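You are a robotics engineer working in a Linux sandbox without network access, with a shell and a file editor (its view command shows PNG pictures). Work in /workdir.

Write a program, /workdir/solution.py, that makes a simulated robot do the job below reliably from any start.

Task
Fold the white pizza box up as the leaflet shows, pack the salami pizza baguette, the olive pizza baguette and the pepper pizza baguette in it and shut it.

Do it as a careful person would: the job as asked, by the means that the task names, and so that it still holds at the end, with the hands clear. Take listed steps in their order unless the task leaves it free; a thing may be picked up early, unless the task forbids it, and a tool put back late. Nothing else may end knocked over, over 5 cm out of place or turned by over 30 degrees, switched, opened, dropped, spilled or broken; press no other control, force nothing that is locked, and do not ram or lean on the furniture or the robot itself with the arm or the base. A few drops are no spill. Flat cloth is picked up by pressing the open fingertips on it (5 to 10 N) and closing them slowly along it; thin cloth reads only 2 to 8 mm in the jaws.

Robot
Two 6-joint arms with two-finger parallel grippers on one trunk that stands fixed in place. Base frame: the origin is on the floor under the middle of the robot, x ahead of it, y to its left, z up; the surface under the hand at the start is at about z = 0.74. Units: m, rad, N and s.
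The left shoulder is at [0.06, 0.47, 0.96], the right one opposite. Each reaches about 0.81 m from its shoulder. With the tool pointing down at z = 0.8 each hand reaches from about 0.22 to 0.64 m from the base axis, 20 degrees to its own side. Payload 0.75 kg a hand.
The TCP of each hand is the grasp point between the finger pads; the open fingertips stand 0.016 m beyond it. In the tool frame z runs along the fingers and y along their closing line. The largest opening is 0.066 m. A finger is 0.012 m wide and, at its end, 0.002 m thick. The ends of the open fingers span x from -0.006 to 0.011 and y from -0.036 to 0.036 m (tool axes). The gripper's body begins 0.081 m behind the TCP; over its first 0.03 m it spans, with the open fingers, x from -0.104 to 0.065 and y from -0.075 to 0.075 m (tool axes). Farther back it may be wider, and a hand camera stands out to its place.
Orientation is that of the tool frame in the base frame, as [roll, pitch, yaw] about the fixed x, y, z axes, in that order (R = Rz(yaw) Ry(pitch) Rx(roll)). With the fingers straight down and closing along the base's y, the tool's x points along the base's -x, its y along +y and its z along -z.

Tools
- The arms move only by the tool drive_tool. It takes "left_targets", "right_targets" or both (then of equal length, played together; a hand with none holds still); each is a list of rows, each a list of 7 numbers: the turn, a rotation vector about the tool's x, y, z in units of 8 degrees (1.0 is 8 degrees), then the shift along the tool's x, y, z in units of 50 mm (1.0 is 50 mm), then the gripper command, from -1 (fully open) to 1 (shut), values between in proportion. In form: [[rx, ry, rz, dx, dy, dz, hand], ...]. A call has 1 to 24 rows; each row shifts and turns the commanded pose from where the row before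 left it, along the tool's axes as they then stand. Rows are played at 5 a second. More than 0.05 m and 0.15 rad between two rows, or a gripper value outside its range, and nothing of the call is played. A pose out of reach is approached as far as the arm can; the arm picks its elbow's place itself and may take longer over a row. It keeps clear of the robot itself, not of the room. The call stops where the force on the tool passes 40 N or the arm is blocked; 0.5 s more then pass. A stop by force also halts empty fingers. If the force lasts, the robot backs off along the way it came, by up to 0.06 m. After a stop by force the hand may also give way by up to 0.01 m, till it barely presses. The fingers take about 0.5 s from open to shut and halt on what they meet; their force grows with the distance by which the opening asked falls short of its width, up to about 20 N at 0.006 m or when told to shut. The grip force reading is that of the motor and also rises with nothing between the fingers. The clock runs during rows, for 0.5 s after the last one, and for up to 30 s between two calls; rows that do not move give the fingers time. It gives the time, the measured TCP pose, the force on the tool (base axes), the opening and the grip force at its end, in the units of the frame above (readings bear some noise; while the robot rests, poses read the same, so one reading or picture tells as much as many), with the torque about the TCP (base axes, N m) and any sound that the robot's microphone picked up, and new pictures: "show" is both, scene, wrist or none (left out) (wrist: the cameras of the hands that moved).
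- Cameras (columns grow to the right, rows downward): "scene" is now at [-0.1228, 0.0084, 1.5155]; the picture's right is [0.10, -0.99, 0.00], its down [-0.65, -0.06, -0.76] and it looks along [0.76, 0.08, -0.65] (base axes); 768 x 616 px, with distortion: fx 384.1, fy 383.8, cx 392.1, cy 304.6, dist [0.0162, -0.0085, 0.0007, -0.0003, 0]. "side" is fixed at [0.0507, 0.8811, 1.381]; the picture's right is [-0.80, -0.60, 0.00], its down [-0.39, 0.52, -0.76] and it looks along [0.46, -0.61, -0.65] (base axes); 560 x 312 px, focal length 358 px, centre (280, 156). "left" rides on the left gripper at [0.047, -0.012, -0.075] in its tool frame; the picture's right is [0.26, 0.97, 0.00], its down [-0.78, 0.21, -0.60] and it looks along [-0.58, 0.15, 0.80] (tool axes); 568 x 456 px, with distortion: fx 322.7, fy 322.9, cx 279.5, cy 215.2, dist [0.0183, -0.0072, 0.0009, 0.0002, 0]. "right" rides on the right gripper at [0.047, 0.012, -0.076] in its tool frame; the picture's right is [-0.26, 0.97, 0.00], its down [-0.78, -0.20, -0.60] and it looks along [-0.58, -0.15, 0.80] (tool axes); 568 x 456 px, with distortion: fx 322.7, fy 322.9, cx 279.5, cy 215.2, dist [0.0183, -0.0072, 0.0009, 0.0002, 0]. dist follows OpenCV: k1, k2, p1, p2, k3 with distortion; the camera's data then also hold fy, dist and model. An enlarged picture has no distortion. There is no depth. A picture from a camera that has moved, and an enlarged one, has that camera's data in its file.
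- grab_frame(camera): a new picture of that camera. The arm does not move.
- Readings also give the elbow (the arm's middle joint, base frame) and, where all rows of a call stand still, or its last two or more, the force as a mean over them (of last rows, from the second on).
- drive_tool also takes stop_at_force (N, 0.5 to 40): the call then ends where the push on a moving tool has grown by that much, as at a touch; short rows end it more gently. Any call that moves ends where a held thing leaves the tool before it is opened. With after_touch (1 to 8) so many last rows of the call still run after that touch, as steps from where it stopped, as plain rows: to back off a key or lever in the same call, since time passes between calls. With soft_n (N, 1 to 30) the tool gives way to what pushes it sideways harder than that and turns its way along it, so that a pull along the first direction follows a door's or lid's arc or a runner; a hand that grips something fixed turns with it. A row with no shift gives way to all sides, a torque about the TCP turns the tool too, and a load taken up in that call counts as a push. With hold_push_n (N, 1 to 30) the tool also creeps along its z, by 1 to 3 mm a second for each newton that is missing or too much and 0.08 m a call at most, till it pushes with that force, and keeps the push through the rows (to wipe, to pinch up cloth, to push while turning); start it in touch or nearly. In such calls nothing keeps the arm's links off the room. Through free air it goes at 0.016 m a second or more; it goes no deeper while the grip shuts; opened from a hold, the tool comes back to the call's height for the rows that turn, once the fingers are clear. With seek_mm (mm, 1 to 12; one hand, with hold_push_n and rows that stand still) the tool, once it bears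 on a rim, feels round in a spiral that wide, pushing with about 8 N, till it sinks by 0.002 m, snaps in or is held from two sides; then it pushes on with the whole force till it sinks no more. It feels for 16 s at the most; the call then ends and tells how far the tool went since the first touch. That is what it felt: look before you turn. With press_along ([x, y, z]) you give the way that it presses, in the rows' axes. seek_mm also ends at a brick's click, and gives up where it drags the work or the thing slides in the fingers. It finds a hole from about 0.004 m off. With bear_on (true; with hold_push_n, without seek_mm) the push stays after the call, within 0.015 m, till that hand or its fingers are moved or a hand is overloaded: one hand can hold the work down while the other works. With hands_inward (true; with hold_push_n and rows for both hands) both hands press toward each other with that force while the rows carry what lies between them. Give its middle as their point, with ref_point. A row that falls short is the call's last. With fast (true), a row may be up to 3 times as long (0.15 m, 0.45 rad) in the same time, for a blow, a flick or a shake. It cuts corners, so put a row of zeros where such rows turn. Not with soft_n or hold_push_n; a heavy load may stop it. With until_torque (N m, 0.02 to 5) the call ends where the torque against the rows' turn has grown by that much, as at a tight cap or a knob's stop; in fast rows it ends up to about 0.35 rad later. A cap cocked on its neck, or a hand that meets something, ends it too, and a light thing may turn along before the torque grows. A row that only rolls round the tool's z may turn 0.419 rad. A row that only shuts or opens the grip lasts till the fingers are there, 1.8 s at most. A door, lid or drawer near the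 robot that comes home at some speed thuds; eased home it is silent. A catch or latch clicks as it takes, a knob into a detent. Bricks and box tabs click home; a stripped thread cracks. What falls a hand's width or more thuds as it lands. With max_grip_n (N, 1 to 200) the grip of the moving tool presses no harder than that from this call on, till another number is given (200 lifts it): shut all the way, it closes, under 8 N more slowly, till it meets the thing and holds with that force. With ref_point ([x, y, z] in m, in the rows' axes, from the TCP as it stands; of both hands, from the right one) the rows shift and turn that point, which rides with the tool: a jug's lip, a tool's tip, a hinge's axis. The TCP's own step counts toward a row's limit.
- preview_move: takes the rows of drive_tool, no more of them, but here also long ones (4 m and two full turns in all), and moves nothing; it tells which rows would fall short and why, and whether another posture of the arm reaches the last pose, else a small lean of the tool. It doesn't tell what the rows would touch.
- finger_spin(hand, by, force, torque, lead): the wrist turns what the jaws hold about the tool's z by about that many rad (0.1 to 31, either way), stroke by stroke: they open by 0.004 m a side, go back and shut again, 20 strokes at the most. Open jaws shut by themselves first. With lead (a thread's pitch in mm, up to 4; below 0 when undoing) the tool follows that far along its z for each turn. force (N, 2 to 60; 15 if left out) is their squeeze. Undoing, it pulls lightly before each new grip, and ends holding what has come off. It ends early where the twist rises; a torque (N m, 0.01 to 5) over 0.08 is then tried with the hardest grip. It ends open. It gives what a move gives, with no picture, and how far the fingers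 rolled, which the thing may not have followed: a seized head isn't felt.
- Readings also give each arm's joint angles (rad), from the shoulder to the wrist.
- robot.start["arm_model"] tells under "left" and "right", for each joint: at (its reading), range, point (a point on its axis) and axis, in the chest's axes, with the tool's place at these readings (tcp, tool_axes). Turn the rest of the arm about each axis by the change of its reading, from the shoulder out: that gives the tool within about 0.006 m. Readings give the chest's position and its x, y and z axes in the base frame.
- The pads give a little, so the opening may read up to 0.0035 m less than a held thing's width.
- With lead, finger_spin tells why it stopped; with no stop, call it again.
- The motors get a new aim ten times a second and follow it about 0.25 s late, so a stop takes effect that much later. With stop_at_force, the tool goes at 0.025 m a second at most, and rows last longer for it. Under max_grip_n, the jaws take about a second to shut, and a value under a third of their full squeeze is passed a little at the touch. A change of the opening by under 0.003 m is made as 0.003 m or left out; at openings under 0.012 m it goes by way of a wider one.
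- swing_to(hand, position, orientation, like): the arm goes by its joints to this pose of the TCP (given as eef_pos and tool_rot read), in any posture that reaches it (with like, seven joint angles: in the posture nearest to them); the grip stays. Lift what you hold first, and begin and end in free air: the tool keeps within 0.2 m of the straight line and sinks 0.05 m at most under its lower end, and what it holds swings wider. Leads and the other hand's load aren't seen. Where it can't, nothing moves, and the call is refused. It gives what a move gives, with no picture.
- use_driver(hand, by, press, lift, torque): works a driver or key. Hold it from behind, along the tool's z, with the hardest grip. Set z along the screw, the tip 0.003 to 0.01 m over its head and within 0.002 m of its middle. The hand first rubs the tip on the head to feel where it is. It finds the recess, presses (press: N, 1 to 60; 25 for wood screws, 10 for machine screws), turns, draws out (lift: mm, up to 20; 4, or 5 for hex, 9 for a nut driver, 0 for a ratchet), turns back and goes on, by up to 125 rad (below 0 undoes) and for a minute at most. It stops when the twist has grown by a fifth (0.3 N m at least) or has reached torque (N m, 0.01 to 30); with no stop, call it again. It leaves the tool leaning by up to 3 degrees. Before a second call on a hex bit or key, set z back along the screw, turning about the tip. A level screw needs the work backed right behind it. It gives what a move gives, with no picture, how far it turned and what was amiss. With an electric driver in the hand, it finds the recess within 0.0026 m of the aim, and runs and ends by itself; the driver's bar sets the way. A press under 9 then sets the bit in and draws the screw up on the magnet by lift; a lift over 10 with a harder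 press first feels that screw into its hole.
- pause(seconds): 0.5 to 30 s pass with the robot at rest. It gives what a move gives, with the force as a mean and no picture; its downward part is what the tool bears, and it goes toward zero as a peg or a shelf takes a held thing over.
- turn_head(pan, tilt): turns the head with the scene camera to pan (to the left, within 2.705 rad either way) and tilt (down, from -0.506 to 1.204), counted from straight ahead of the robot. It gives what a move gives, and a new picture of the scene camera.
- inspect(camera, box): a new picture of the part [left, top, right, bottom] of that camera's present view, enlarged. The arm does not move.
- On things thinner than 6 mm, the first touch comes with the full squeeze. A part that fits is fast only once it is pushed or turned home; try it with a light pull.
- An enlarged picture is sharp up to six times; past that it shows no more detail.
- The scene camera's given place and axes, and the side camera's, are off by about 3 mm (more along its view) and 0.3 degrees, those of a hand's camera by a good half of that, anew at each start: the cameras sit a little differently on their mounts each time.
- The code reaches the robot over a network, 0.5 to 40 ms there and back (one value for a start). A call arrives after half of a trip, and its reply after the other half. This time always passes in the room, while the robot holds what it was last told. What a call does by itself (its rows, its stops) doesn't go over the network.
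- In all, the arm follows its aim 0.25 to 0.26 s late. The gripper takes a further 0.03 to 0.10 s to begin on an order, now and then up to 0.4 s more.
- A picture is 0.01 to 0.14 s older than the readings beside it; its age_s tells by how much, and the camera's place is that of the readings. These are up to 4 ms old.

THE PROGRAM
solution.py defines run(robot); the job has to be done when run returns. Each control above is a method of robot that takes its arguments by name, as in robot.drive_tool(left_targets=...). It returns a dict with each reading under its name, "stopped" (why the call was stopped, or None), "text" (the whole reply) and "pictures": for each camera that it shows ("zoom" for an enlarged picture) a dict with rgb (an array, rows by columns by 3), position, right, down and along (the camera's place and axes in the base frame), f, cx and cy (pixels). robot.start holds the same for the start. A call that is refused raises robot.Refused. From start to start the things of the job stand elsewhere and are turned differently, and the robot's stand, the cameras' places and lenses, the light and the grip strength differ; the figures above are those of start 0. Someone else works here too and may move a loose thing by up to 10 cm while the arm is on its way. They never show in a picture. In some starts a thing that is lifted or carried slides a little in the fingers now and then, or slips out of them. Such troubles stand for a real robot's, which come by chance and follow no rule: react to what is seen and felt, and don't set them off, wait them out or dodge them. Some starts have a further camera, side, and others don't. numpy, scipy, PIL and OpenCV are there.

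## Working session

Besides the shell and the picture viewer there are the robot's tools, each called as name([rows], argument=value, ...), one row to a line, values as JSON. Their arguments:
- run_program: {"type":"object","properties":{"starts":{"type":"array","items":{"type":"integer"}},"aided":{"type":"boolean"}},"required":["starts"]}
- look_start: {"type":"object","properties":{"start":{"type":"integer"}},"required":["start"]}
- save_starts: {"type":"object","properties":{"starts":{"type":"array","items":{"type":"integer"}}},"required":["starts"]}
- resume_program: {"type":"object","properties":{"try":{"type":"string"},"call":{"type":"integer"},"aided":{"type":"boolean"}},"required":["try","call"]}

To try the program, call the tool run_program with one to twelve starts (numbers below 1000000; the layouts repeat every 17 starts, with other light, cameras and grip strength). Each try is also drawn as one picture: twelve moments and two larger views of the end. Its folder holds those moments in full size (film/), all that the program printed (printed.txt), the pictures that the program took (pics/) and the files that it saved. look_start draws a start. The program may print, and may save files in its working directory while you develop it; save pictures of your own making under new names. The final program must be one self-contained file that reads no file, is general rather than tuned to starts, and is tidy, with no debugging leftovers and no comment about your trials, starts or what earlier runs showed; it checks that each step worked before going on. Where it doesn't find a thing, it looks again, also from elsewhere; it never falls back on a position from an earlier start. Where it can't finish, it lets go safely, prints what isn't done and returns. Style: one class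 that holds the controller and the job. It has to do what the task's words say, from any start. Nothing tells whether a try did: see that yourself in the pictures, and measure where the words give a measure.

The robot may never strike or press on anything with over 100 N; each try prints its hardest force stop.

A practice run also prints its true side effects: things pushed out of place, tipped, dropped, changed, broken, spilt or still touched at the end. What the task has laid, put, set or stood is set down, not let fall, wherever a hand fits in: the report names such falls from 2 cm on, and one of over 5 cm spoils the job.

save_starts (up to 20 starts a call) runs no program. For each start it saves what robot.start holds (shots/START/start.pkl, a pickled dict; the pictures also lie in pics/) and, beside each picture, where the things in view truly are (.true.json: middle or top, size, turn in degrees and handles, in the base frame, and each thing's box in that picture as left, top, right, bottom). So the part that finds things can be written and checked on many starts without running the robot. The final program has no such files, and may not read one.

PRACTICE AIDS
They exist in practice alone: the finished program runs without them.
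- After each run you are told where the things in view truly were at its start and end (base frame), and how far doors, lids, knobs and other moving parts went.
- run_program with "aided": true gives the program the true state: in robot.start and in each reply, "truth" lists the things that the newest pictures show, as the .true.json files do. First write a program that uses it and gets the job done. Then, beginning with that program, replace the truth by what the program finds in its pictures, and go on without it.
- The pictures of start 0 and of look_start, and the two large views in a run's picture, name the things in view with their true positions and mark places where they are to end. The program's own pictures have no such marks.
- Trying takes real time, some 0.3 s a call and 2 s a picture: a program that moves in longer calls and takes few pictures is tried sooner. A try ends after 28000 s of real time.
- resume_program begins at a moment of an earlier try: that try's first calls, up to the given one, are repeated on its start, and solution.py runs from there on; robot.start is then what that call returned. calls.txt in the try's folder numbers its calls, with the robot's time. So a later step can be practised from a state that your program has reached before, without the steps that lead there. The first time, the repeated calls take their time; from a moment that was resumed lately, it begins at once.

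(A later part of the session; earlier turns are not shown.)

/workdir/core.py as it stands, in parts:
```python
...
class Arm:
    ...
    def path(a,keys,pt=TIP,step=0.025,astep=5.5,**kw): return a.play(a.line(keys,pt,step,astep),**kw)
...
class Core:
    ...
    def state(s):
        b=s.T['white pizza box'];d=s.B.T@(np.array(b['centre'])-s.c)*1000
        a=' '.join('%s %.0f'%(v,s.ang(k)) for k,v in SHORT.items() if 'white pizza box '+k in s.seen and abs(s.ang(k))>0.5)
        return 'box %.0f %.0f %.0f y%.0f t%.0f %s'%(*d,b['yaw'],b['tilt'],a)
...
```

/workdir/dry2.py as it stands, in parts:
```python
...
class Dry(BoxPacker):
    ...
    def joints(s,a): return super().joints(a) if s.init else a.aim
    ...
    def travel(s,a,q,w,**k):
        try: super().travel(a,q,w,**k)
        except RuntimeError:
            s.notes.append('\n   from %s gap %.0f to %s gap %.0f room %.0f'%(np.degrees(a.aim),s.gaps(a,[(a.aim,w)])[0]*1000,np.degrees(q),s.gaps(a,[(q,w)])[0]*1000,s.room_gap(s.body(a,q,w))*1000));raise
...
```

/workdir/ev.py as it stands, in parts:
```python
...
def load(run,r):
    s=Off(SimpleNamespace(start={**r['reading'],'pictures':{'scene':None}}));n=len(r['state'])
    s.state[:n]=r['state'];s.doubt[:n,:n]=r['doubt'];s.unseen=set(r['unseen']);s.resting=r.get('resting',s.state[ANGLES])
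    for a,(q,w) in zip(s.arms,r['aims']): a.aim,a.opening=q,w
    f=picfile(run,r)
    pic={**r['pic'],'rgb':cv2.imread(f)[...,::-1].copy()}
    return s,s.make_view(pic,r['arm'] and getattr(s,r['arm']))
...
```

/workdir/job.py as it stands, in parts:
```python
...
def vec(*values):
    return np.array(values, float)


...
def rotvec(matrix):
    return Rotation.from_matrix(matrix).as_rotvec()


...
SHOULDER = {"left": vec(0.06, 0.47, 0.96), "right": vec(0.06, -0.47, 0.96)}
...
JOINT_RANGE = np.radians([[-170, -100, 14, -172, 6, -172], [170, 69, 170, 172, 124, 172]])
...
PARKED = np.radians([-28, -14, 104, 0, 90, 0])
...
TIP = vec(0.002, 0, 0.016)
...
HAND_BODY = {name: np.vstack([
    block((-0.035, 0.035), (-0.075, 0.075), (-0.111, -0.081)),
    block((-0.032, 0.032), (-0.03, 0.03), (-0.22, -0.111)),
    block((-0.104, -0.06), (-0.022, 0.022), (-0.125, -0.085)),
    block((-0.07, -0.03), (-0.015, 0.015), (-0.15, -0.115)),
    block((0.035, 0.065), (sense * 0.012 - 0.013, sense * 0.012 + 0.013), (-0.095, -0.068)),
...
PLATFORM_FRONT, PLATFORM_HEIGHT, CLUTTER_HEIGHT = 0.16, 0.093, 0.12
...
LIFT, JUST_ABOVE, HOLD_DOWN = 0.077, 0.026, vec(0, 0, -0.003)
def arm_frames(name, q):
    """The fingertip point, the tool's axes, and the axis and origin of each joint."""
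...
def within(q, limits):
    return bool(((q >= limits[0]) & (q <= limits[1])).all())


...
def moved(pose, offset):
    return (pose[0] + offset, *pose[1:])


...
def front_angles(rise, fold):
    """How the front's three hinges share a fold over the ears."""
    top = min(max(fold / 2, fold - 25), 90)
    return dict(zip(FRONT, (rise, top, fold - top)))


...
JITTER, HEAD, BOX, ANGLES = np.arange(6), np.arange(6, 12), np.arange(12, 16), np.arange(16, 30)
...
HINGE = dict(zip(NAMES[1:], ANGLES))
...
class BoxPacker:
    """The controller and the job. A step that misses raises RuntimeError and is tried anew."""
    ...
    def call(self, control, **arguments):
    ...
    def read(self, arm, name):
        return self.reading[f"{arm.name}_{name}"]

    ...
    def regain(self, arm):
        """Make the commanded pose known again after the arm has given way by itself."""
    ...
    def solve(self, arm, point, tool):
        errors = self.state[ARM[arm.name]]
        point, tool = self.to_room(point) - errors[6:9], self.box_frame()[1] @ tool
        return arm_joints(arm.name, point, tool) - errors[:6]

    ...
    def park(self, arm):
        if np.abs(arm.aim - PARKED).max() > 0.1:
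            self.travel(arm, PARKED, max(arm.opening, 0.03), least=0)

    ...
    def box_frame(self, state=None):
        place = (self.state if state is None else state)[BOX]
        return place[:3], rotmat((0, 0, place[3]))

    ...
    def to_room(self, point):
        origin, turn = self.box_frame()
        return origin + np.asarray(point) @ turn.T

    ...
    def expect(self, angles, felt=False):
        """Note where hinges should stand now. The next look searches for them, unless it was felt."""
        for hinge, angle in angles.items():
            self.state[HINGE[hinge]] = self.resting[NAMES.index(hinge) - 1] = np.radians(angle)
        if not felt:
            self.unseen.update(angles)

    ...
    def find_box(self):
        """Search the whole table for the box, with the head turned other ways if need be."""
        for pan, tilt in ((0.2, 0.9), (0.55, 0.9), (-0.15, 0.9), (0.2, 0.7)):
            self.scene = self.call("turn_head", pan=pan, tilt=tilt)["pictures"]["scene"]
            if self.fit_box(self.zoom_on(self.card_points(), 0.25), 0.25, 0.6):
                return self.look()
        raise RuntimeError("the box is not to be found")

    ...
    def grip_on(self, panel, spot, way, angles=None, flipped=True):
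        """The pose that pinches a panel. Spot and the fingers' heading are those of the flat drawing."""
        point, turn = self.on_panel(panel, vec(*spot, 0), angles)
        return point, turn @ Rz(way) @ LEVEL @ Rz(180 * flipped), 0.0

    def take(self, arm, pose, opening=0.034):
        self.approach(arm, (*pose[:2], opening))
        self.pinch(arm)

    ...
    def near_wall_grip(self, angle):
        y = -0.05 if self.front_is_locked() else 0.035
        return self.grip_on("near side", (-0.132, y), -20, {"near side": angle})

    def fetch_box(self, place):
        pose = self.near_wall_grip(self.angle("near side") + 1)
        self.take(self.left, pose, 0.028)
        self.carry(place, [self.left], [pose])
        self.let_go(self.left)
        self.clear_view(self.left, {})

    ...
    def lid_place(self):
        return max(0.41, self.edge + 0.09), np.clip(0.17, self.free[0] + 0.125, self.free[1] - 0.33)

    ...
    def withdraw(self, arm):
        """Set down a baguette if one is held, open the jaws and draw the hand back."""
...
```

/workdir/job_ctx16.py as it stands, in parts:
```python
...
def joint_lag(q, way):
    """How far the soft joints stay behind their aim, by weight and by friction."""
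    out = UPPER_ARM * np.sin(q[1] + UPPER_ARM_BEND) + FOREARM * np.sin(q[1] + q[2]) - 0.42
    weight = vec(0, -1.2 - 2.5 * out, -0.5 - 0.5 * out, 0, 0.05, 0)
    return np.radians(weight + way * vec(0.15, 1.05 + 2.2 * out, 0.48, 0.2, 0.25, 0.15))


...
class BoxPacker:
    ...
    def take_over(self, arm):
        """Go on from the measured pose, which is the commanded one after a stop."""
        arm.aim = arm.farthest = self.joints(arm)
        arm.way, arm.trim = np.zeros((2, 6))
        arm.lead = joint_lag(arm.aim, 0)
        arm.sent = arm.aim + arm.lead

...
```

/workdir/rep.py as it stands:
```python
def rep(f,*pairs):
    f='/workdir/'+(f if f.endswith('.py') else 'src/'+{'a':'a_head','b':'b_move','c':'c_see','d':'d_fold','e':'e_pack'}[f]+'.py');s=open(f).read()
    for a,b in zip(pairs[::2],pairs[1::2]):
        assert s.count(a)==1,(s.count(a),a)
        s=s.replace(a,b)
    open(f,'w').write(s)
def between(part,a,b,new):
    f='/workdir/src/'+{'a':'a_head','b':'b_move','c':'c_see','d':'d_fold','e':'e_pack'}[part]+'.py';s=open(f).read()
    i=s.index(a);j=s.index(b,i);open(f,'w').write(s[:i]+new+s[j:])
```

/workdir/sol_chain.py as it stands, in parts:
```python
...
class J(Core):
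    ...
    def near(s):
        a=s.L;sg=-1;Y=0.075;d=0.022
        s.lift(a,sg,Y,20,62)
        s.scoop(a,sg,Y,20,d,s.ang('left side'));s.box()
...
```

resume_program(try="080_start123", call=631, aided=false)

```text
start 123: the program ran to its end; ended at 1560 s after 75 calls; force stops 0; side effects: none; picture: runs/082_start123/film.png
truly, at the start (base frame, m): white pizza box middle [0.505, 0.224, 0.741], turned -8.0 degrees; salami pizza baguette middle [0.416, -0.106, 0.754], turned -87.0 degrees; white pizza box inside top [0.505, 0.226, 0.743], turned -8.0 degrees; olive pizza baguette middle [0.496, -0.108, 0.754], turned -89.0 degrees; pepper pizza baguette middle [0.576, -0.109, 0.754], turned -91.0 degrees; baking tray middle [0.496, -0.108, 0.746], turned -89.0 degrees; blue t-shirt middle [0.49, -0.395, 0.779], its own corners (two of the hem, then the upper outer ends) [[0.409, -0.39, 0.746], [0.485, -0.372, 0.745], [0.507, -0.493, 0.745], [0.429, -0.322, 0.747]], the middle of its top edge [0.582, -0.448, 0.746], 17% lying open; white pizza box left front ear middle [0.356, 0.112, 0.741], turned to -0.0 degrees (shut 90.0, open 0.0); white tub middle [0.481, -0.405, 0.777], turned -90.0 degrees; white pizza box inner wall middle [0.477, 0.039, 0.741], turned to 0.0 degrees (shut 90.0, open 0.0); white pizza box left side middle [0.375, 0.243, 0.741], turned to 0.0 degrees (shut 90.0, open 0.0); white pizza box wall top middle [0.481, 0.066, 0.741], turned to -0.0 degrees (shut 90.0, open 0.0); white pizza box front wall middle [0.485, 0.094, 0.741], turned to -0.0 degrees (shut 90.0, open 0.0); white pizza box left back ear middle [0.394, 0.372, 0.741], turned to 0.0 degrees (shut 90.0, open 0.0); white pizza box right front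 ear middle [0.615, 0.074, 0.741], turned to -0.0 degrees (shut 90.0, open 0.0); white pizza box back wall middle [0.524, 0.354, 0.741], turned to -0.0 degrees (shut 90.0, open 0.0)
truly, at the end (base frame, m): white pizza box middle [0.366, 0.25, 0.741], turned 0.0 degrees; salami pizza baguette middle [0.429, 0.239, 0.753], turned -101.0 degrees; white pizza box inside top [0.366, 0.252, 0.743], turned 0.0 degrees; olive pizza baguette middle [0.307, 0.251, 0.753], turned -86.0 degrees; pepper pizza baguette middle [0.37, 0.254, 0.753], turned -90.0 degrees; white pizza box left side middle [0.26, 0.25, 0.766], turned to 90.3 degrees (shut 90.0, open 0.0); white pizza box wall top middle [0.367, 0.147, 0.79], turned to 92.4 degrees (shut 90.0, open 0.0); white pizza box inner wall middle [0.366, 0.15, 0.766], turned to 86.8 degrees (shut 90.0, open 0.0); white pizza box front wall middle [0.367, 0.143, 0.766], turned to 89.4 degrees (shut 90.0, open 0.0); white pizza box lid flap middle [0.365, 0.525, 0.93], turned to 84.5 degrees (shut 90.0, open 0.0); white pizza box left back ear middle [0.287, 0.354, 0.766], turned to 88.8 degrees (shut 90.0, open 0.0); white pizza box right side middle [0.473, 0.251, 0.766], turned to 89.5 degrees (shut 90.0, open 0.0); white pizza box back wall middle [0.366, 0.378, 0.754], turned to 31.0 degrees (shut 90.0, open 0.0); white pizza box left lid wing middle [0.262, 0.456, 0.856], turned to 86.6 degrees (shut 90.0, open 0.0); white pizza box lid middle [0.365, 0.469, 0.841], turned to 15.6 degrees (shut 90.0, open 0.0); white pizza box right back ear middle [0.445, 0.354, 0.766], turned to 88.4 degrees (shut 90.0, open 0.0)
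truly, parts that move: white pizza box left front ear turns from 90 (shut) to 0 (open) degrees: -0 at the start, -0 to -0 on the way, -0 at the end; white pizza box inner wall turns from 90 (shut) to 0 (open) degrees: 0 at the start, 0 to 86.8 on the way, 86.8 at the end; white pizza box left side turns from 90 (shut) to 0 (open) degrees: 0 at the start, 0 to 90.5 on the way, 90.3 at the end; white pizza box wall top turns from 90 (shut) to 0 (open) degrees: -0 at the start, -0 to 92.4 on the way, 92.4 at the end; white pizza box front wall turns from 90 (shut) to 0 (open) degrees: -0 at the start, -0 to 89.5 on the way, 89.4 at the end; white pizza box left back ear turns from 90 (shut) to 0 (open) degrees: 0 at the start, 0 to 88.8 on the way, 88.8 at the end; white pizza box right front ear turns from 90 (shut) to 0 (open) degrees: -0 at the start, -0 to -0 on the way, -0 at the end; white pizza box back wall turns from 90 (shut) to 0 (open) degrees: -0 at the start, -0 to 31.2 on the way, 31 at the end
0 refused [0.2487, 0.1702, 0.7963]
1 swing ok [0.2495, 0.1695, 0.8067]
0.79  240B 244B 248B 252B 256. 260. 264. 268. 272. 276. 280. 284. 288. 292.
0.78  240B 244B 248B 252B 256. 260. 264. 268. 272. 276. 280. 284. 288. 292.
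0.77  240B 244B 248B 252B 256. 260. 264. 268. 272. 276. 280. 284. 288. 292.
0.76  240B 244B 248B 252B 256. 260. 264. 268. 272. 276. 280. 284. 288. 292.
0.75  240B 244B 248B 252B 256. 260. 264. 268. 272. 276. 280. 284. 288. 292.
every row is in reach
```

```bash
cd /workdir && cat > solution.py <<'E'
import sys
sys.path.insert(0,'/workdir')
from job import *
def run(robot):
    r=robot.start
    r.setdefault('pictures',{}).setdefault('scene',None)
    s=BoxPacker(robot);a=s.right
    s.call('drive_tool',right_targets=[[0,0,0,0,0,0,0.0]]*3)
    s.call('drive_tool',right_targets=[[0,0,0,0,0,-0.5,0.0]]*4)
    R=Rotation.from_euler('xyz',s.read(a,'tool_rot')).as_matrix()
    s.call('drive_tool',right_targets=[[0,0,0,*(R.T@vec(0.005,-0.03,0.015)/0.05),0.0]]*8)
    a=s.left
    P=np.array(s.read(a,'eef_pos'));R=Rotation.from_euler('xyz',s.read(a,'tool_rot')).as_matrix()
    s.state[BOX]=(0.372,0.263,0.74,0);s.expect(front_angles(90,180))
    p,G,_=s.near_wall_grip(91);p=s.to_room(p)-G@TIP;print(p,G.round(2))
    for z in (0.80,0.79,0.78,0.77,0.76,0.75):
        out=''
        for x in np.arange(0.232,0.28,0.004):
            goal=vec(x,p[1],z)
            rows=[[0,0,0,*(R.T@(goal+(0.05,0,0.05)-P)/0.05),0.0],[*(rotvec(R.T@G)/np.radians(8)),0,0,0,0.0],[0,0,0,*(G.T@vec(-0.05,0,-0.05)/0.05),0.0]]
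            t=robot.preview_move(left_targets=[list(map(float,q)) for q in rows])['text']
            out+=' %3.0f%s'%(x*1000,'B' if 'body' in t else ('.' if 'every row' in t else 'x'))
        print(z,out)
    print(t[:400])
E
```

```text
(no output)
```

resume_program(try="080_start123", call=631, aided=false)

```text
start 123: the program ran to its end; ended at 1561 s after 81 calls; force stops 0; side effects: none; picture: runs/083_start123/film.png
truly, at the start (base frame, m): white pizza box middle [0.505, 0.224, 0.741], turned -8.0 degrees; salami pizza baguette middle [0.416, -0.106, 0.754], turned -87.0 degrees; white pizza box inside top [0.505, 0.226, 0.743], turned -8.0 degrees; olive pizza baguette middle [0.496, -0.108, 0.754], turned -89.0 degrees; pepper pizza baguette middle [0.576, -0.109, 0.754], turned -91.0 degrees; baking tray middle [0.496, -0.108, 0.746], turned -89.0 degrees; blue t-shirt middle [0.49, -0.395, 0.779], its own corners (two of the hem, then the upper outer ends) [[0.409, -0.39, 0.746], [0.485, -0.372, 0.745], [0.507, -0.493, 0.745], [0.429, -0.322, 0.747]], the middle of its top edge [0.582, -0.448, 0.746], 17% lying open; white pizza box left front ear middle [0.356, 0.112, 0.741], turned to -0.0 degrees (shut 90.0, open 0.0); white tub middle [0.481, -0.405, 0.777], turned -90.0 degrees; white pizza box inner wall middle [0.477, 0.039, 0.741], turned to 0.0 degrees (shut 90.0, open 0.0); white pizza box left side middle [0.375, 0.243, 0.741], turned to 0.0 degrees (shut 90.0, open 0.0); white pizza box wall top middle [0.481, 0.066, 0.741], turned to -0.0 degrees (shut 90.0, open 0.0); white pizza box front wall middle [0.485, 0.094, 0.741], turned to -0.0 degrees (shut 90.0, open 0.0); white pizza box left back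 ear middle [0.394, 0.372, 0.741], turned to 0.0 degrees (shut 90.0, open 0.0); white pizza box right front ear middle [0.615, 0.074, 0.741], turned to -0.0 degrees (shut 90.0, open 0.0); white pizza box back wall middle [0.524, 0.354, 0.741], turned to -0.0 degrees (shut 90.0, open 0.0)
truly, at the end (base frame, m): white pizza box middle [0.366, 0.25, 0.741], turned 0.0 degrees; salami pizza baguette middle [0.429, 0.239, 0.753], turned -101.0 degrees; white pizza box inside top [0.366, 0.252, 0.743], turned 0.0 degrees; olive pizza baguette middle [0.307, 0.251, 0.753], turned -86.0 degrees; pepper pizza baguette middle [0.37, 0.254, 0.753], turned -90.0 degrees; white pizza box lid flap middle [0.365, 0.525, 0.929], turned to 84.5 degrees (shut 90.0, open 0.0); white pizza box left lid wing middle [0.262, 0.457, 0.856], turned to 86.6 degrees (shut 90.0, open 0.0); white pizza box lid middle [0.366, 0.469, 0.841], turned to 15.6 degrees (shut 90.0, open 0.0); baking tray middle [0.493, -0.102, 0.746], turned -99.0 degrees; white pizza box right lid wing middle [0.47, 0.457, 0.856], turned to 84.4 degrees (shut 90.0, open 0.0); white pizza box wall top middle [0.366, 0.147, 0.79], turned to 92.4 degrees (shut 90.0, open 0.0); white pizza box front wall middle [0.366, 0.143, 0.766], turned to 89.4 degrees (shut 90.0, open 0.0); white pizza box inner wall middle [0.366, 0.15, 0.766], turned to 86.8 degrees (shut 90.0, open 0.0); white pizza box back wall middle [0.366, 0.378, 0.754], turned to 31.0 degrees (shut 90.0, open 0.0); white pizza box left back ear middle [0.287, 0.354, 0.766], turned to 88.8 degrees (shut 90.0, open 0.0); white pizza box left side middle [0.26, 0.25, 0.766], turned to 90.3 degrees (shut 90.0, open 0.0)
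truly, parts that move: white pizza box left front ear turns from 90 (shut) to 0 (open) degrees: -0 at the start, -0 to -0 on the way, -0 at the end; white pizza box inner wall turns from 90 (shut) to 0 (open) degrees: 0 at the start, 0 to 86.8 on the way, 86.8 at the end; white pizza box left side turns from 90 (shut) to 0 (open) degrees: 0 at the start, 0 to 90.5 on the way, 90.3 at the end; white pizza box wall top turns from 90 (shut) to 0 (open) degrees: -0 at the start, -0 to 92.4 on the way, 92.4 at the end; white pizza box front wall turns from 90 (shut) to 0 (open) degrees: -0 at the start, -0 to 89.5 on the way, 89.4 at the end; white pizza box left back ear turns from 90 (shut) to 0 (open) degrees: 0 at the start, 0 to 88.8 on the way, 88.8 at the end; white pizza box right front ear turns from 90 (shut) to 0 (open) degrees: -0 at the start, -0 to -0 on the way, -0 at the end; white pizza box back wall turns from 90 (shut) to 0 (open) degrees: -0 at the start, -0 to 31.2 on the way, 31 at the end
[0.2661955  0.22035171 0.78134497] [[ 0.01 -1.   -0.02]
 [-0.94 -0.   -0.34]
 [ 0.34  0.02 -0.94]]
0.8  232. 236. 240. 244. 248. 252. 256. 260. 264. 268. 272. 276. 280.
0.79  232. 236. 240. 244. 248. 252. 256. 260. 264. 268. 272. 276. 280.
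0.78  232. 236. 240. 244. 248. 252. 256. 260. 264. 268. 272. 276. 280.
0.77  232. 236. 240. 244. 248. 252. 256. 260. 264. 268. 272. 276. 280.
0.76  232B 236B 240B 244B 248. 252. 256. 260. 264. 268. 272. 276. 280.
0.75  232B 236B 240B 244B 248. 252. 256. 260. 264. 268. 272. 276. 280.
every row is in reach
```

```bash
cd /workdir && python3 - <<'E'
from rep import rep, between
rep('a',
'''PLATFORM_FRONT, PLATFORM_HEIGHT, CLUTTER_HEIGHT = 0.16, 0.093, 0.12
''','''PLATFORM_FRONT, PLATFORM_HEIGHT, CLUTTER_HEIGHT = 0.16, 0.093, 0.12
HAND_ROOM = 0.1
''')
rep('b',
'''        arm.aim = arm.farthest = self.joints(arm)
        arm.way, arm.trim = np.zeros((2, 6))
        arm.lead = joint_lag(arm.aim, 0)
        arm.sent = arm.aim + arm.lead
''','''        arm.aim = arm.farthest = np.clip(self.joints(arm), *JOINT_RANGE)
        arm.way, arm.trim = np.zeros((2, 6))
        arm.lead = joint_lag(arm.aim, 0)
        arm.sent = self.joints(arm) + arm.lead
''',
'''        """Make the commanded pose known again after the arm has given way by itself."""
        if arm.adrift:
            asked = self.joints(arm)
            self.call("swing_to", hand=arm.name, position=list(self.read(arm, "eef_pos")),
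                      orientation=list(self.read(arm, "tool_rot")),
                      like=list(self.read(arm, "joint angles")))
            self.take_over(arm)
            arm.sent, arm.lead, arm.adrift = asked, asked - arm.aim, False
''','''        """Make the commanded pose known again after the arm has given way by itself.
        Close to the robot's body this is refused, and the arm stays adrift till its next travel."""
        if arm.adrift:
            asked = self.joints(arm)
            with suppress(RuntimeError):
                self.call("swing_to", hand=arm.name, position=list(self.read(arm, "eef_pos")),
                          orientation=list(self.read(arm, "tool_rot")),
                          like=list(self.read(arm, "joint angles")))
                self.take_over(arm)
                arm.sent, arm.lead, arm.adrift = asked, asked - arm.aim, False
''')
E
grep -n "def hold_box" -A 20 src/*.py | head -30; grep -n "def move_box" -A 10 src/*.py; grep -n "def back_off" -B2 -A 14 src/*.py; grep -n "def run" -A 14 src/e_pack.py; cat dry2.py | head -80
```

```text
src/d_fold.py:296:    def hold_box(self, place, slack=0.012):
src/d_fold.py-297-        """Pinch the near wall with the right hand, bring the box to a place and hold it down."""
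src/d_fold.py-298-        arm = self.right
src/d_fold.py-299-        if not self.holds(arm):
src/d_fold.py-300-            pose = self.grip_on("near side", (-0.133, -0.045), 47, {"near side": 90})
src/d_fold.py-301-            if not within(self.solve(arm, *moved(pose, (0, 0.008, -0.003))[:2]), JOINT_RANGE):
src/d_fold.py-302-                self.fetch_box(self.lid_place())
src/d_fold.py-303-            self.take(arm, pose, 0.027)
src/d_fold.py-304-            self.shift(arm, HOLD_DOWN)
src/d_fold.py-305-        self.look()
src/d_fold.py-306-        if not self.stands_at(place, slack):
src/d_fold.py-307-            self.shift(arm, -HOLD_DOWN)
src/d_fold.py-308-            self.carry(place, [arm], [self.hand(arm)])
src/d_fold.py-309-            self.shift(arm, HOLD_DOWN)
src/d_fold.py-310-            self.look()
src/d_fold.py-311-
src/d_fold.py-312-    def release_box(self):
src/d_fold.py-313-        if self.holds(self.right):
src/d_fold.py-314-            self.let_go(self.right, back=0.075)
src/d_fold.py-315-            self.clear_view(self.right, {})
src/d_fold.py-316-
src/e_pack.py:42:    def move_box(self, place):
src/e_pack.py-43-        if self.stands_at(place, 0.008):
src/e_pack.py-44-            return
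src/e_pack.py-45-        if np.hypot(*(place - SHOULDER["right"][:2])) > 0.79:
src/e_pack.py-46-            self.fetch_box(place)
src/e_pack.py-47-        else:
src/e_pack.py-48-            self.hold_box(place, 0.008)
src/e_pack.py-49-            self.release_box()
src/e_pack.py-50-
src/e_pack.py-51-    def on_tray(self, point):
src/e_pack.py-52-        return bool(self.tray) and outside(((point - self.tray[0]) @ Rz(self.tray[1]))[:2], TRAY) < 0
src/e_pack.py-276-        self.follow(arm, [self.backed(arm, self.hand(arm), 0.07)], stride=0.012, may_stop=True)
src/e_pack.py-277-
src/e_pack.py:278:    def back_off(self):
src/e_pack.py-279-        """Let go of everything, park the arms and look at the box anew."""
src/e_pack.py-280-        for arm in self.arms:
src/e_pack.py-281-            if np.abs(arm.aim - PARKED).max() > 0.1:
src/e_pack.py-282-                with suppress(RuntimeError):
src/e_pack.py-283-                    self.withdraw(arm)
src/e_pack.py-284-        self.unseen.update(HINGE)
src/e_pack.py-285-        for arm in self.arms:
src/e_pack.py-286-            self.park(arm)
src/e_pack.py-287-        self.find_box()
src/e_pack.py-288-
src/e_pack.py-289-    def attempt(self, aim, done, step):
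src/e_pack.py-290-        """Repeat a step until a look shows it done, backing off whenever it misses."""
src/e_pack.py-291-        for _ in range(TRIES):
src/e_pack.py-292-            if done():
326:    def run(self):
327-        plan = self.plan()
328-        for number, step in enumerate(plan):
329-            try:
330-                self.attempt(*step)
331-            except RuntimeError as failure:
332-                print(f"Stopped: {failure}. Not done: {', '.join(aim for aim, *_ in plan[number:])}.")
333-                return
334-        print("The box is folded, packed and shut.")
335-
336-
337:def run(robot):
338-    BoxPacker(robot).run()
"""dry run of job.py on a perfect robot: python3 dry2.py layouts..."""
import sys,pickle,json,glob,traceback,collections
from job import *
import job,boxm
np.set_printoptions(precision=0,suppress=True,linewidth=190)
EDGE={0:.352,7:.345,13:.35}
class Dry(BoxPacker):
    def __init__(s,i):
        st=pickle.load(open('/workdir/shots/%d/start.pkl'%i,'rb'));s.i=i;s.init=True
        T={t['name']:t for f in glob.glob('/workdir/shots/%s/pics/*.true.json'%i) for t in (lambda j:j if isinstance(j,list) else j['things'])(json.load(open(f)))}
        super().__init__(SimpleNamespace(start=st));s.init=False
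        c,B=boxm.true_box(T);s.state[BOX]=(*c,np.radians(heading(B[:,0])))
        t=T.get('baking tray',{'centre':[.543,-.168],'yaw':90});s.tray0=[vec(*t['centre'][:2],.74),t['yaw']%180-90];s.food={}
        for k,n in enumerate(SLOTS):
            t=T.get(n+' pizza baguette',{'centre':[.463+.08*k,-.168],'yaw':90});s.food[n]=(vec(*t['centre'][:2],.74),t['yaw']%180)
        s.worst={};s.notes=[];s.rows=0
        for a in s.arms: a.pinched=False
    def note(s,k,v,limit):
        st=[f.name for f in traceback.extract_stack() if f.filename.endswith('job.py') and f.name not in('run','attempt','<lambda>','follow','shift','set_jaws','arrive','crease','approach','take','press_down','hold_open_box','clear_view','let_go','pinch')]
        k=('/'.join(st[-2:] if st[-1] in('travel','carry') else st[-1:]),k)
        if v<limit: s.worst[k]=min(s.worst.get(k,9e9),v)
    def joints(s,a): return super().joints(a) if s.init else a.aim
    def call(s,*a,**k): return {}
    def regain(s,a): a.adrift=False
    def width(s,a): return 0.05 if getattr(s,'jam',0) and a is s.left and 0.02<a.opening<0.055 else 0.047 if a.opening==0 and getattr(s,'loaded',0) else (0.002 if a.pinched else 0) if a.opening==0 else a.opening
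    def check_pinch(s,a): a.pinched=True
    def raise_side(s,side):
        s.jam=s.angle(side+' side')<24 or (side=='far' and s.angle('far side')<9);super().raise_side(side)
    def roll_wall(s,*a): super().roll_wall(*a);s.jam=False
    def let_go(s,a,*x,**k): a.pinched=False;super().let_go(a,*x,**k)
    def play(s,arms,courses,**k):
        s.heard='click click'
        for n,ts in enumerate(zip(*courses)):
            s.rows+=1
            for a,(q,w) in zip(arms,ts):
                j=np.degrees(np.abs(q-a.aim)).max();s.note(a.name[0]+' jump',-j,-22)
                a.aim=q;a.opening=w
                m=np.degrees(np.minimum(q-JOINT_RANGE[0],JOINT_RANGE[1]-q));m[2]-=14;m[4]-=4*(q[4]<1);s.note('%s q%d'%(a.name[0],m.argmin()),m.min(),2.5)
            if n%2 and n<len(courses[0])-1: continue
            B=[s.body(a,a.aim,a.opening) for a in s.arms]
            s.note('hands',cKDTree(B[0]).query(B[1],distance_upper_bound=.03)[0].min()*1000,20)
            for a in arms: s.note(a.name[0]+' room',s.room_gap(B[a is s.right][2*len(FINGER):])*1000,10)
        return True
    def look(s,arm=None): s.unseen.clear()
    def find_box(s): pass
    def zoom_on(s,*a): pass
    def hand_view(s,a): pass
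    def measure_table(s,v):
        s.edge=EDGE.get(s.i,.293);s.find_food();s.free=s.free[0],max(s.free[0]+0.70,s.card_points()[:,1].max()+0.015)
    def find_food(s):
        s.tray=list(s.tray0);s.free=s.tray[0][1]+np.abs(Rz(s.tray[1])[1,:2])@TRAY[:2],s.free[1]
        return dict(s.food)
    def sight_baguette(s,v,p,y,h=0): return p,y
    def is_packed(s,k): return k in s.placed
    def drag_tray(s,shift):
        def dr(arm,shift,f):
            s.food={k:(p+shift*s.on_tray(p),y) for k,(p,y) in s.food.items()};s.tray0[0]=s.tray0[0]+shift
            s.notes.append('tray %s %s'%(arm.name[0],shift[:2]*1000));BoxPacker.drag(s,arm,shift,f)
        s.drag=dr;super().drag_tray(shift);del s.drag
    def grasp_baguette(s,a,p,y,pitch): s.loaded=1;s.notes.append('%s%d'%(a.name[0],pitch));super().grasp_baguette(a,p,y,pitch)
    def pack(s,kind): super().pack(kind);s.loaded=0;s.food[kind]=(s.to_room((SLOTS[kind],0,0)),90)
    def carry(s,place,*a,**k): s.notes.append('%s'%(np.array(place)*1000));super().carry(place,*a,**k)
    def travel(s,a,q,w,**k):
        try: super().travel(a,q,w,**k)
        except RuntimeError:
            s.notes.append('\n   from %s gap %.0f to %s gap %.0f room %.0f'%(np.degrees(a.aim),s.gaps(a,[(a.aim,w)])[0]*1000,np.degrees(q),s.gaps(a,[(q,w)])[0]*1000,s.room_gap(s.body(a,q,w))*1000));raise
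    def back_off(s): raise SystemError(traceback.format_exc().split('\n')[-12:])
def one(i):
    s=Dry(i);err=''
    try: s.run()
    except SystemError as e: err='FAIL '+' < '.join(l.split(' in ')[-1] for l in e.args[0] if ' in ' in l)
    return 'L%d rows %d %s %s\n   %s'%(i,s.rows,' '.join(s.notes),err,'; '.join('%s %s %.0f'%(*k,v) for k,v in s.worst.items()))
if __name__=='__main__':
    from multiprocessing import Pool
    for r in Pool(2).map(one,[int(a) for a in sys.argv[1:]] or range(17),1): print(r)
```

```bash
cd /workdir && python3 - <<'E'
from rep import rep, between
rep('d',
'''    def hold_box(self, place, slack=0.012):
''','''    def holding_grip(self):
        return self.grip_on("near side", (-0.133, -0.045), 47, {"near side": 90})

    def can_hold(self, place):
        """Whether the right hand gets at the box in this place and stays clear of the platform."""
        offset = vec(*(place - self.state[BOX[:2]]), 0) @ self.box_frame()[1] + HOLD_DOWN + (0, 0.008, 0)
        q = self.solve(self.right, *moved(self.holding_grip(), offset)[:2])
        return within(q, JOINT_RANGE) and arm_frames("right", q)[0][0] > PLATFORM_FRONT + HAND_ROOM

    def hold_box(self, place, slack=0.012):
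''',
'''            pose = self.grip_on("near side", (-0.133, -0.045), 47, {"near side": 90})
            if not within(self.solve(arm, *moved(pose, (0, 0.008, -0.003))[:2]), JOINT_RANGE):
                self.fetch_box(self.lid_place())
            self.take(arm, pose, 0.027)
''','''            if not self.can_hold(self.state[BOX[:2]]):
                self.fetch_box(self.lid_place())
            self.take(arm, self.holding_grip(), 0.027)
''')
rep('e',
'''        if np.hypot(*(place - SHOULDER["right"][:2])) > 0.79:
''','''        if np.hypot(*(place - SHOULDER["right"][:2])) > 0.79 or not self.can_hold(place):
''',
'''    def back_off(self):
        """Let go of everything, park the arms and look at the box anew."""
        for arm in self.arms:
            if np.abs(arm.aim - PARKED).max() > 0.1:
                with suppress(RuntimeError):
                    self.withdraw(arm)
        self.unseen.update(HINGE)
        for arm in self.arms:
            self.park(arm)
        self.find_box()
''','''    def stand_back(self):
        """Let go of everything and park the arms, as far as each of them can."""
        for move, arm in product((self.withdraw, self.park), self.arms):
            if np.abs(arm.aim - PARKED).max() > 0.1:
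                with suppress(RuntimeError):
                    move(arm)

    def back_off(self):
        self.stand_back()
        self.unseen.update(HINGE)
        self.find_box()
''',
'''            except RuntimeError as failure:
''','''            except RuntimeError as failure:
                self.stand_back()
''')
rep('a','''PLATFORM_FRONT, PLATFORM_HEIGHT, CLUTTER_HEIGHT = 0.16, 0.093, 0.12
HAND_ROOM = 0.1
''','''PLATFORM_FRONT, PLATFORM_HEIGHT, CLUTTER_HEIGHT, HAND_ROOM = 0.16, 0.093, 0.12, 0.1
''')
E
grep -n "The room" -A3 src/a_head.py; ./mk.sh
cat > /tmp/st.py <<'E'
import glob,pickle,sys
sys.path.insert(0,'/workdir')
from job import *
out=[]
for f in sorted(glob.glob('/workdir/runs/07[5-8]_*/rec.pkl')):
    rec=pickle.load(open(f,'rb'))
    best={}
    for r in rec:
        if r['kind']=='lag':
            p,R=arm_frames(r['arm'],r['sent'])[:2]
            body=p+HAND_BODY[r['arm']]@R.T
            g=np.max([body[:,0]-0.16,body[:,2]-0.833],0).min()
            k=r['arm'][0]
            if g<best.get(k,(9,))[0]: best[k]=(g,[b for b in r['by'] if b not in('traced','logged','attempt','follow','shift','set_jaws','play','run')][-2:],p[0])
    print(f.split('/')[-2],{k:('%.0f'%(v[0]*1000),v[1],'%.0f'%(v[2]*1000)) for k,v in best.items()})
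E
python3 /tmp/st.py | cut -c1-170
```

```text
108:# The room: the middle of the arms' workspace, and heights over the table.
109-WORKSPACE = vec(0.48, 0.2, 0.74, 0)
110-PLATFORM_FRONT, PLATFORM_HEIGHT, CLUTTER_HEIGHT, HAND_ROOM = 0.16, 0.093, 0.12, 0.1
111-
075_start62 {'l': ('34', ['approach', 'arrive'], '274'), 'r': ('26', ['raise_front', 'raise_front'], '322')}
075_start63 {'l': ('26', ['raise_side', 'press_down'], '293'), 'r': ('23', ['raise_front', 'raise_front'], '319')}
075_start64 {'l': ('61', ['crease_wall', 'carry'], '317'), 'r': ('55', ['raise_front', 'raise_front'], '358')}
075_start65 {'l': ('43', ['crease_wall', 'carry'], '298'), 'r': ('49', ['raise_front', 'raise_front'], '344')}
075_start66 {'l': ('35', ['raise_side', 'press_down'], '303'), 'r': ('42', ['hold_box', 'carry'], '272')}
075_start67 {'l': ('38', ['approach', 'arrive'], '272'), 'r': ('32', ['raise_front', 'raise_front'], '327')}
075_start68 {'l': ('56', ['crease_wall', 'carry'], '315'), 'r': ('54', ['raise_front', 'raise_front'], '359')}
075_start69 {'l': ('34', ['approach', 'arrive'], '268'), 'r': ('27', ['raise_front', 'raise_front'], '324')}
075_start70 {'l': ('41', ['approach', 'arrive'], '281'), 'r': ('45', ['raise_front', 'raise_front'], '336')}
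075_start71 {'l': ('39', ['crease_wall', 'carry'], '293'), 'r': ('45', ['arrange', 'hold_box'], '275')}
075_start72 {'l': ('25', ['approach', 'arrive'], '297'), 'r': ('17', ['raise_front', 'raise_front'], '314')}
075_start73 {'l': ('39', ['approach', 'arrive'], '306'), 'r': ('30', ['raise_front', 'raise_front'], '326')}
076_start50 {'l': ('42', ['approach', 'arrive'], '295'), 'r': ('29', ['raise_front', 'raise_front'], '324')}
077_start74 {'l': ('38', ['approach', 'arrive'], '271'), 'r': ('30', ['raise_front', 'raise_front'], '325')}
077_start75 {'l': ('57', ['crease_wall', 'carry'], '316'), 'r': ('57', ['raise_front', 'raise_front'], '349')}
077_start76 {'l': ('28', ['approach', 'arrive'], '260'), 'r': ('16', ['raise_front', 'raise_front'], '314')}
077_start77 {'l': ('40', ['approach', 'arrive'], '305'), 'r': ('14', ['raise_front', 'raise_front'], '310')}
077_start78 {'l': ('45', ['crease_wall', 'carry'], '298'), 'r': ('27', ['approach', 'arrive'], '263')}
077_start79 {'l': ('35', ['raise_side', 'press_down'], '301'), 'r': ('28', ['raise_front', 'raise_front'], '324')}
077_start80 {'l': ('20', ['approach', 'arrive'], '271'), 'r': ('26', ['raise_front', 'raise_front'], '322')}
077_start81 {'l': ('50', ['fetch_box', 'carry'], '315'), 'r': ('55', ['raise_front', 'raise_front'], '356')}
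077_start82 {'l': ('42', ['approach', 'arrive'], '307'), 'r': ('43', ['release_box', 'let_go'], '277')}
077_start83 {'l': ('31', ['approach', 'arrive'], '298'), 'r': ('46', ['raise_front', 'raise_front'], '345')}
077_start84 {'l': ('34', ['approach', 'arrive'], '264'), 'r': ('27', ['raise_front', 'raise_front'], '321')}
077_start85 {'l': ('53', ['crease_wall', 'carry'], '310'), 'r': ('53', ['raise_front', 'raise_front'], '352')}
078_start100 {'l': ('30', ['approach', 'arrive'], '268'), 'r': ('45', ['raise_front', 'raise_front'], '343')}
078_start86 {'l': ('39', ['approach', 'arrive'], '305'), 'r': ('27', ['raise_front', 'raise_front'], '324')}
078_start87 {'l': ('39', ['crease_wall', 'carry'], '294'), 'r': ('37', ['move_box', 'hold_box'], '272')}
078_start88 {'l': ('32', ['approach', 'arrive'], '278'), 'r': ('29', ['move_box', 'hold_box'], '263')}
078_start89 {'l': ('25', ['raise_side', 'press_down'], '297'), 'r': ('23', ['raise_front', 'raise_front'], '320')}
078_start90 {'l': ('40', ['approach', 'arrive'], '307'), 'r': ('35', ['raise_front', 'raise_front'], '331')}
078_start91 {'l': ('38', ['approach', 'arrive'], '271'), 'r': ('31', ['raise_front', 'raise_front'], '326')}
078_start92 {'l': ('57', ['crease_wall', 'carry'], '316'), 'r': ('59', ['raise_front', 'raise_front'], '351')}
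078_start93 {'l': ('34', ['approach', 'arrive'], '270'), 'r': ('18', ['raise_front', 'raise_front'], '316')}
078_start94 {'l': ('36', ['approach', 'arrive'], '270'), 'r': ('20', ['raise_front', 'raise_front'], '316')}
078_start95 {'l': ('43', ['crease_wall', 'carry'], '296'), 'r': ('23', ['approach', 'arrive'], '260')}
078_start96 {'l': ('28', ['approach', 'arrive'], '269'), 'r': ('28', ['raise_front', 'raise_front'], '324')}
```

```bash
cd /workdir && cat > /tmp/st2.py <<'E'
import glob,pickle,sys
sys.path.insert(0,'/workdir')
from job import *
np.set_printoptions(precision=0,suppress=True,linewidth=190)
keep=[]
for d in ['077_start77','077_start76','075_start72','078_start93','077_start80','078_start89']:
    rec=pickle.load(open('/workdir/runs/%s/rec.pkl'%d,'rb'))
    for r in rec:
        if r['kind']=='lag':
            p,R,_,o=arm_frames(r['arm'],r['sent'])
            body=p+HAND_BODY[r['arm']]@R.T
            G=np.max([body[:,0]-0.16,body[:,2]-0.833],0);g=G.min()
            if g<0.0275:
                print(d,r['n'],r['arm'],'%.0f'%(g*1000),[b for b in r['by'] if b not in('traced','logged','attempt','play','run')][-3:],p*1000,'z',R[:,2]*100,'pt',(HAND_BODY[r['arm']][G.argmin()]+TIP)*1000,body[G.argmin()]*1000)
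                keep.append((d,r['n'],r['arm'],r['sent']))
pickle.dump(keep,open('/workdir/near.pkl','wb'))
E
python3 /tmp/st2.py | cut -c1-200; grep -l "out of reach" runs/07*/log.txt
```

```text
077_start77 305 right 14 ['raise_front', 'raise_front', 'follow'] [310. 128. 783.] z [ 56.  46. -69.] pt [  35.   75. -111.] [174. 112. 846.]
077_start76 279 right 16 ['raise_front', 'raise_front', 'follow'] [314. 130. 787.] z [ 57.  45. -68.] pt [  35.   75. -111.] [176. 113. 846.]
077_start76 453 right 24 ['move_box', 'hold_box', 'carry'] [260. 178. 770.] z [ -2.  73. -68.] pt [-35.  75. -81.] [182. 125. 857.]
077_start76 454 right 22 ['hold_box', 'shift', 'follow'] [260. 179. 767.] z [ -2.  73. -68.] pt [-35.  75. -81.] [182. 125. 854.]
077_start76 456 right 22 ['release_box', 'let_go', 'set_jaws'] [260. 179. 767.] z [ -2.  73. -68.] pt [-35.  75. -81.] [182. 125. 854.]
077_start76 539 right 21 ['move_box', 'hold_box', 'carry'] [261. 182. 768.] z [  2.  73. -68.] pt [-35.  75. -81.] [181. 131. 854.]
077_start76 540 right 21 ['hold_box', 'shift', 'follow'] [261. 182. 766.] z [  2.  73. -68.] pt [-35.  75. -81.] [181. 131. 851.]
077_start76 542 right 21 ['release_box', 'let_go', 'set_jaws'] [261. 182. 766.] z [  2.  73. -68.] pt [-35.  75. -81.] [181. 131. 851.]
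077_start76 652 right 26 ['approach', 'arrive', 'follow'] [263. 173. 771.] z [ -3.  73. -69.] pt [-35.  75. -81.] [186. 118. 857.]
077_start76 653 right 25 ['approach', 'arrive', 'set_jaws'] [262. 168. 765.] z [ -3.  72. -70.] pt [-35.  75. -81.] [185. 115. 853.]
077_start76 654 right 26 ['approach', 'arrive', 'set_jaws'] [263. 168. 764.] z [ -2.  72. -70.] pt [-35.  75. -81.] [186. 116. 852.]
077_start76 655 right 26 ['take', 'pinch', 'set_jaws'] [263. 168. 764.] z [ -2.  72. -70.] pt [-35.  75. -81.] [186. 116. 852.]
077_start76 656 right 27 ['hold_box', 'shift', 'follow'] [265. 173. 768.] z [ -2.  73. -68.] pt [-35.  75. -81.] [187. 119. 854.]
075_start72 66 left 26 ['approach', 'arrive', 'follow'] [298. 258. 742.] z [ 25.  -6. -97.] pt [ -35.  -75. -111.] [186. 254. 845.]
075_start72 67 left 25 ['approach', 'arrive', 'set_jaws'] [297. 260. 739.] z [ 24.  -5. -97.] pt [ -35.  -75. -111.] [185. 255. 842.]
075_start72 68 left 25 ['approach', 'arrive', 'set_jaws'] [295. 263. 736.] z [ 24.  -5. -97.] pt [ -35.  -75. -111.] [185. 256. 840.]
075_start72 82 left 25 ['approach', 'arrive', 'follow'] [297. 258. 742.] z [ 25.  -6. -97.] pt [ -35.  -75. -111.] [185. 254. 845.]
075_start72 83 left 26 ['approach', 'arrive', 'set_jaws'] [298. 258. 741.] z [ 25.  -6. -97.] pt [ -35.  -75. -111.] [186. 255. 844.]
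075_start72 84 left 26 ['press_down', 'shift', 'follow'] [297. 258. 739.] z [ 25.  -6. -97.] pt [ -35.  -75. -111.] [186. 254. 842.]
075_start72 85 left 26 ['raise_side', 'press_down', 'set_jaws'] [297. 258. 739.] z [ 25.  -6. -97.] pt [ -35.  -75. -111.] [186. 254. 842.]
075_start72 270 left 26 ['approach', 'arrive', 'follow'] [263.  74. 770.] z [  2. -44. -90.] pt [  7.  75. -81.] [186. 121. 854.]
075_start72 309 right 17 ['raise_front', 'raise_front', 'follow'] [314. 130. 783.] z [ 57.  44. -69.] pt [  35.   75. -111.] [177. 118. 845.]
075_start72 480 right 25 ['arrange', 'hold_box', 'carry'] [262.  87. 785.] z [  1.  73. -68.] pt [ -7.  75. -81.] [185.  19. 853.]
075_start72 481 right 24 ['hold_box', 'shift', 'follow'] [262.  86. 765.] z [  1.  72. -69.] pt [-35.  75. -81.] [184.  39. 855.]
075_start72 483 right 24 ['release_box', 'let_go', 'set_jaws'] [262.  86. 765.] z [  1.  72. -69.] pt [-35.  75. -81.] [184.  39. 855.]
075_start72 607 right 25 ['approach', 'arrive', 'set_jaws'] [261.  75. 762.] z [ -2.  71. -70.] pt [-35.  75. -81.] [185.  27. 853.]
075_start72 608 right 25 ['approach', 'arrive', 'set_jaws'] [260.  75. 761.] z [ -2.  71. -71.] pt [-35.  75. -81.] [185.  28. 853.]
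075_start72 609 right 24 ['approach', 'arrive', 'set_jaws'] [258.  75. 761.] z [ -3.  71. -70.] pt [-35.  75. -81.] [184.  28. 854.]
075_start72 610 right 24 ['take', 'pinch', 'set_jaws'] [258.  75. 761.] z [ -3.  71. -70.] pt [-35.  75. -81.] [184.  28. 854.]
075_start72 611 right 26 ['hold_box', 'shift', 'follow'] [261.  80. 764.] z [ -2.  72. -69.] pt [-35.  75. -81.] [186.  32. 855.]
075_start72 613 right 27 ['hold_box', 'shift', 'follow'] [261.  81. 783.] z [ -1.  73. -68.] pt [ -7.  75. -81.] [187.  12. 853.]
078_start93 283 right 18 ['raise_front', 'raise_front', 'follow'] [316. 132. 785.] z [ 57.  45. -68.] pt [  35.   75. -111.] [178. 116. 844.]
078_start93 455 right 23 ['move_box', 'hold_box', 'carry'] [259. 170. 767.] z [ -3.  73. -69.] pt [-35.  75. -81.] [183. 115. 854.]
078_start93 456 right 23 ['hold_box', 'shift', 'follow'] [259. 170. 764.] z [ -4.  73. -69.] pt [-35.  75. -81.] [183. 115. 852.]
078_start93 458 right 23 ['release_box', 'let_go', 'set_jaws'] [259. 170. 764.] z [ -4.  73. -69.] pt [-35.  75. -81.] [183. 115. 852.]
077_start80 252 left 23 ['approach', 'arrive', 'follow'] [269. -83. 778.] z [  8. -49. -87.] pt [-35.  75. -91.] [183.  -5. 850.]
077_start80 300 left 24 ['approach', 'arrive', 'follow'] [276. 101. 775.] z [ 15. -38. -91.] pt [-35.  75. -91.] [184. 169. 848.]
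077_start80 301 left 21 ['approach', 'arrive', 'set_jaws'] [272. 105. 771.] z [ 15. -37. -92.] pt [-35.  75. -91.] [181. 173. 846.]
077_start80 302 left 20 ['approach', 'arrive', 'set_jaws'] [271. 109. 769.] z [ 14. -36. -92.] pt [-35.  75. -91.] [180. 176. 845.]
077_start80 303 left 20 ['take', 'pinch', 'set_jaws'] [271. 109. 769.] z [ 14. -36. -92.] pt [-35.  75. -91.] [180. 176. 845.]
077_start80 318 right 26 ['raise_front', 'raise_front', 'follow'] [322.  -2. 780.] z [ 62.  33. -71.] pt [  35.   75. -111.] [186.   8. 846.]
078_start89 67 left 25 ['approach', 'arrive', 'follow'] [297. 251. 741.] z [ 25.  -5. -97.] pt [ -35.  -75. -111.] [185. 244. 844.]
078_start89 68 left 25 ['press_down', 'shift', 'follow'] [297. 251. 739.] z [ 25.  -5. -97.] pt [ -35.  -75. -111.] [185. 243. 842.]
078_start89 69 left 25 ['raise_side', 'press_down', 'set_jaws'] [297. 251. 739.] z [ 25.  -5. -97.] pt [ -35.  -75. -111.] [185. 243. 842.]
078_start89 285 right 23 ['raise_front', 'raise_front', 'follow'] [320. 125. 783.] z [ 57.  44. -70.] pt [  35.   75. -111.] [183. 113. 846.]
078_start89 455 right 27 ['move_box', 'hold_box', 'carry'] [266. 191. 770.] z [  2.  73. -68.] pt [-35.  75. -81.] [187. 143. 858.]
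078_start89 456 right 27 ['hold_box', 'shift', 'follow'] [266. 191. 767.] z [  2.  74. -68.] pt [-35.  75. -81.] [187. 143. 855.]
078_start89 458 right 27 ['release_box', 'let_go', 'set_jaws'] [266. 191. 767.] z [  2.  74. -68.] pt [-35.  75. -81.] [187. 143. 855.]
runs/075_start62/log.txt
runs/075_start63/log.txt
runs/075_start67/log.txt
runs/075_start72/log.txt
runs/077_start80/log.txt
```

```bash
cd /workdir && grep -h "out of reach" runs/07*/log.txt | cut -c1-150 | sort | uniq | head -8; cat > solution.py <<'E'
import sys,pickle
sys.path.insert(0,'/workdir')
from job import *
def run(robot):
    r=robot.start
    r.setdefault('pictures',{}).setdefault('scene',None)
    s=BoxPacker(robot);a=s.right
    s.call('drive_tool',right_targets=[[0,0,0,0,0,0,0.0]]*3)
    s.call('drive_tool',right_targets=[[0,0,0,0,0,-0.5,0.0]]*4)
    R=Rotation.from_euler('xyz',s.read(a,'tool_rot')).as_matrix()
    s.call('drive_tool',right_targets=[[0,0,0,*(R.T@vec(0.005,-0.045,0.015)/0.05),0.0]]*8)
    for a in s.arms: s.regain(a)
    want={('077_start77',305),('077_start80',318),('075_start72',68),('075_start72',270),('077_start80',302),('077_start76',540)}
    for d,n,name,q in pickle.load(open('/workdir/near.pkl','rb')):
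        if (d,n) not in want: continue
        a=getattr(s,name);P,R=arm_frames(name,a.sent)[:2];P=P-R@TIP
        p,G=arm_frames(name,q)[:2];p=p-G@TIP
        res=[]
        for dz in (0.005,0,-0.005,-0.012):
            lo,hi=-0.05,0.01
            for _ in range(6):
                dx=(lo+hi)/2;goal=p+(dx,0,dz)
                rows=[[0,0,0,*(R.T@(goal+(0.05,0,0.05)-P)/0.05),0.0],[*(rotvec(R.T@G)/np.radians(8)),0,0,0,0.0],[0,0,0,*(G.T@vec(-0.05,0,-0.05)/0.05),0.0]]
                t=robot.preview_move(**{name+'_targets':[list(map(float,q)) for q in rows]})['text']
                if 'body' in t: lo=dx
                else: hi=dx
            res.append('dz %.0f: dx %.0f'%(dz*1000,hi*1000))
        print(d,n,name,res)
E
```

```text
 124   300       text: None ["right hand out of reach, approached as far as the arm can: row 1 (row 1: the arm can't take that pose from this posture;
 124   300   MISS the arm was stopped: out of reach < play < play < set_jaws < let_go < tip_blank
 323   861     text: None ['right hand out of reach, approached as far as the arm can: row 3 (row 3: the arm would meet the other arm; short by 0.009 
 323   861  MISS the arm was stopped: out of reach < play < play < follow < shift < tuck_front < lock_front
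 342   897     text: None ['right hand out of reach, approached as far as the arm can: row 4 (row 4: the arm would meet the other arm; short by 0.009 
 342   897  MISS the arm was stopped: out of reach < play < play < travel < park < tuck_front < lock_front
 392  1025     text: None ['right hand out of reach, approached as far as the arm can: row 2 (row 2: the arm would meet the other arm; short by 0.008 
 392  1025  MISS the arm was stopped: out of reach < play < play < follow < shift < tuck_front < lock_front
```

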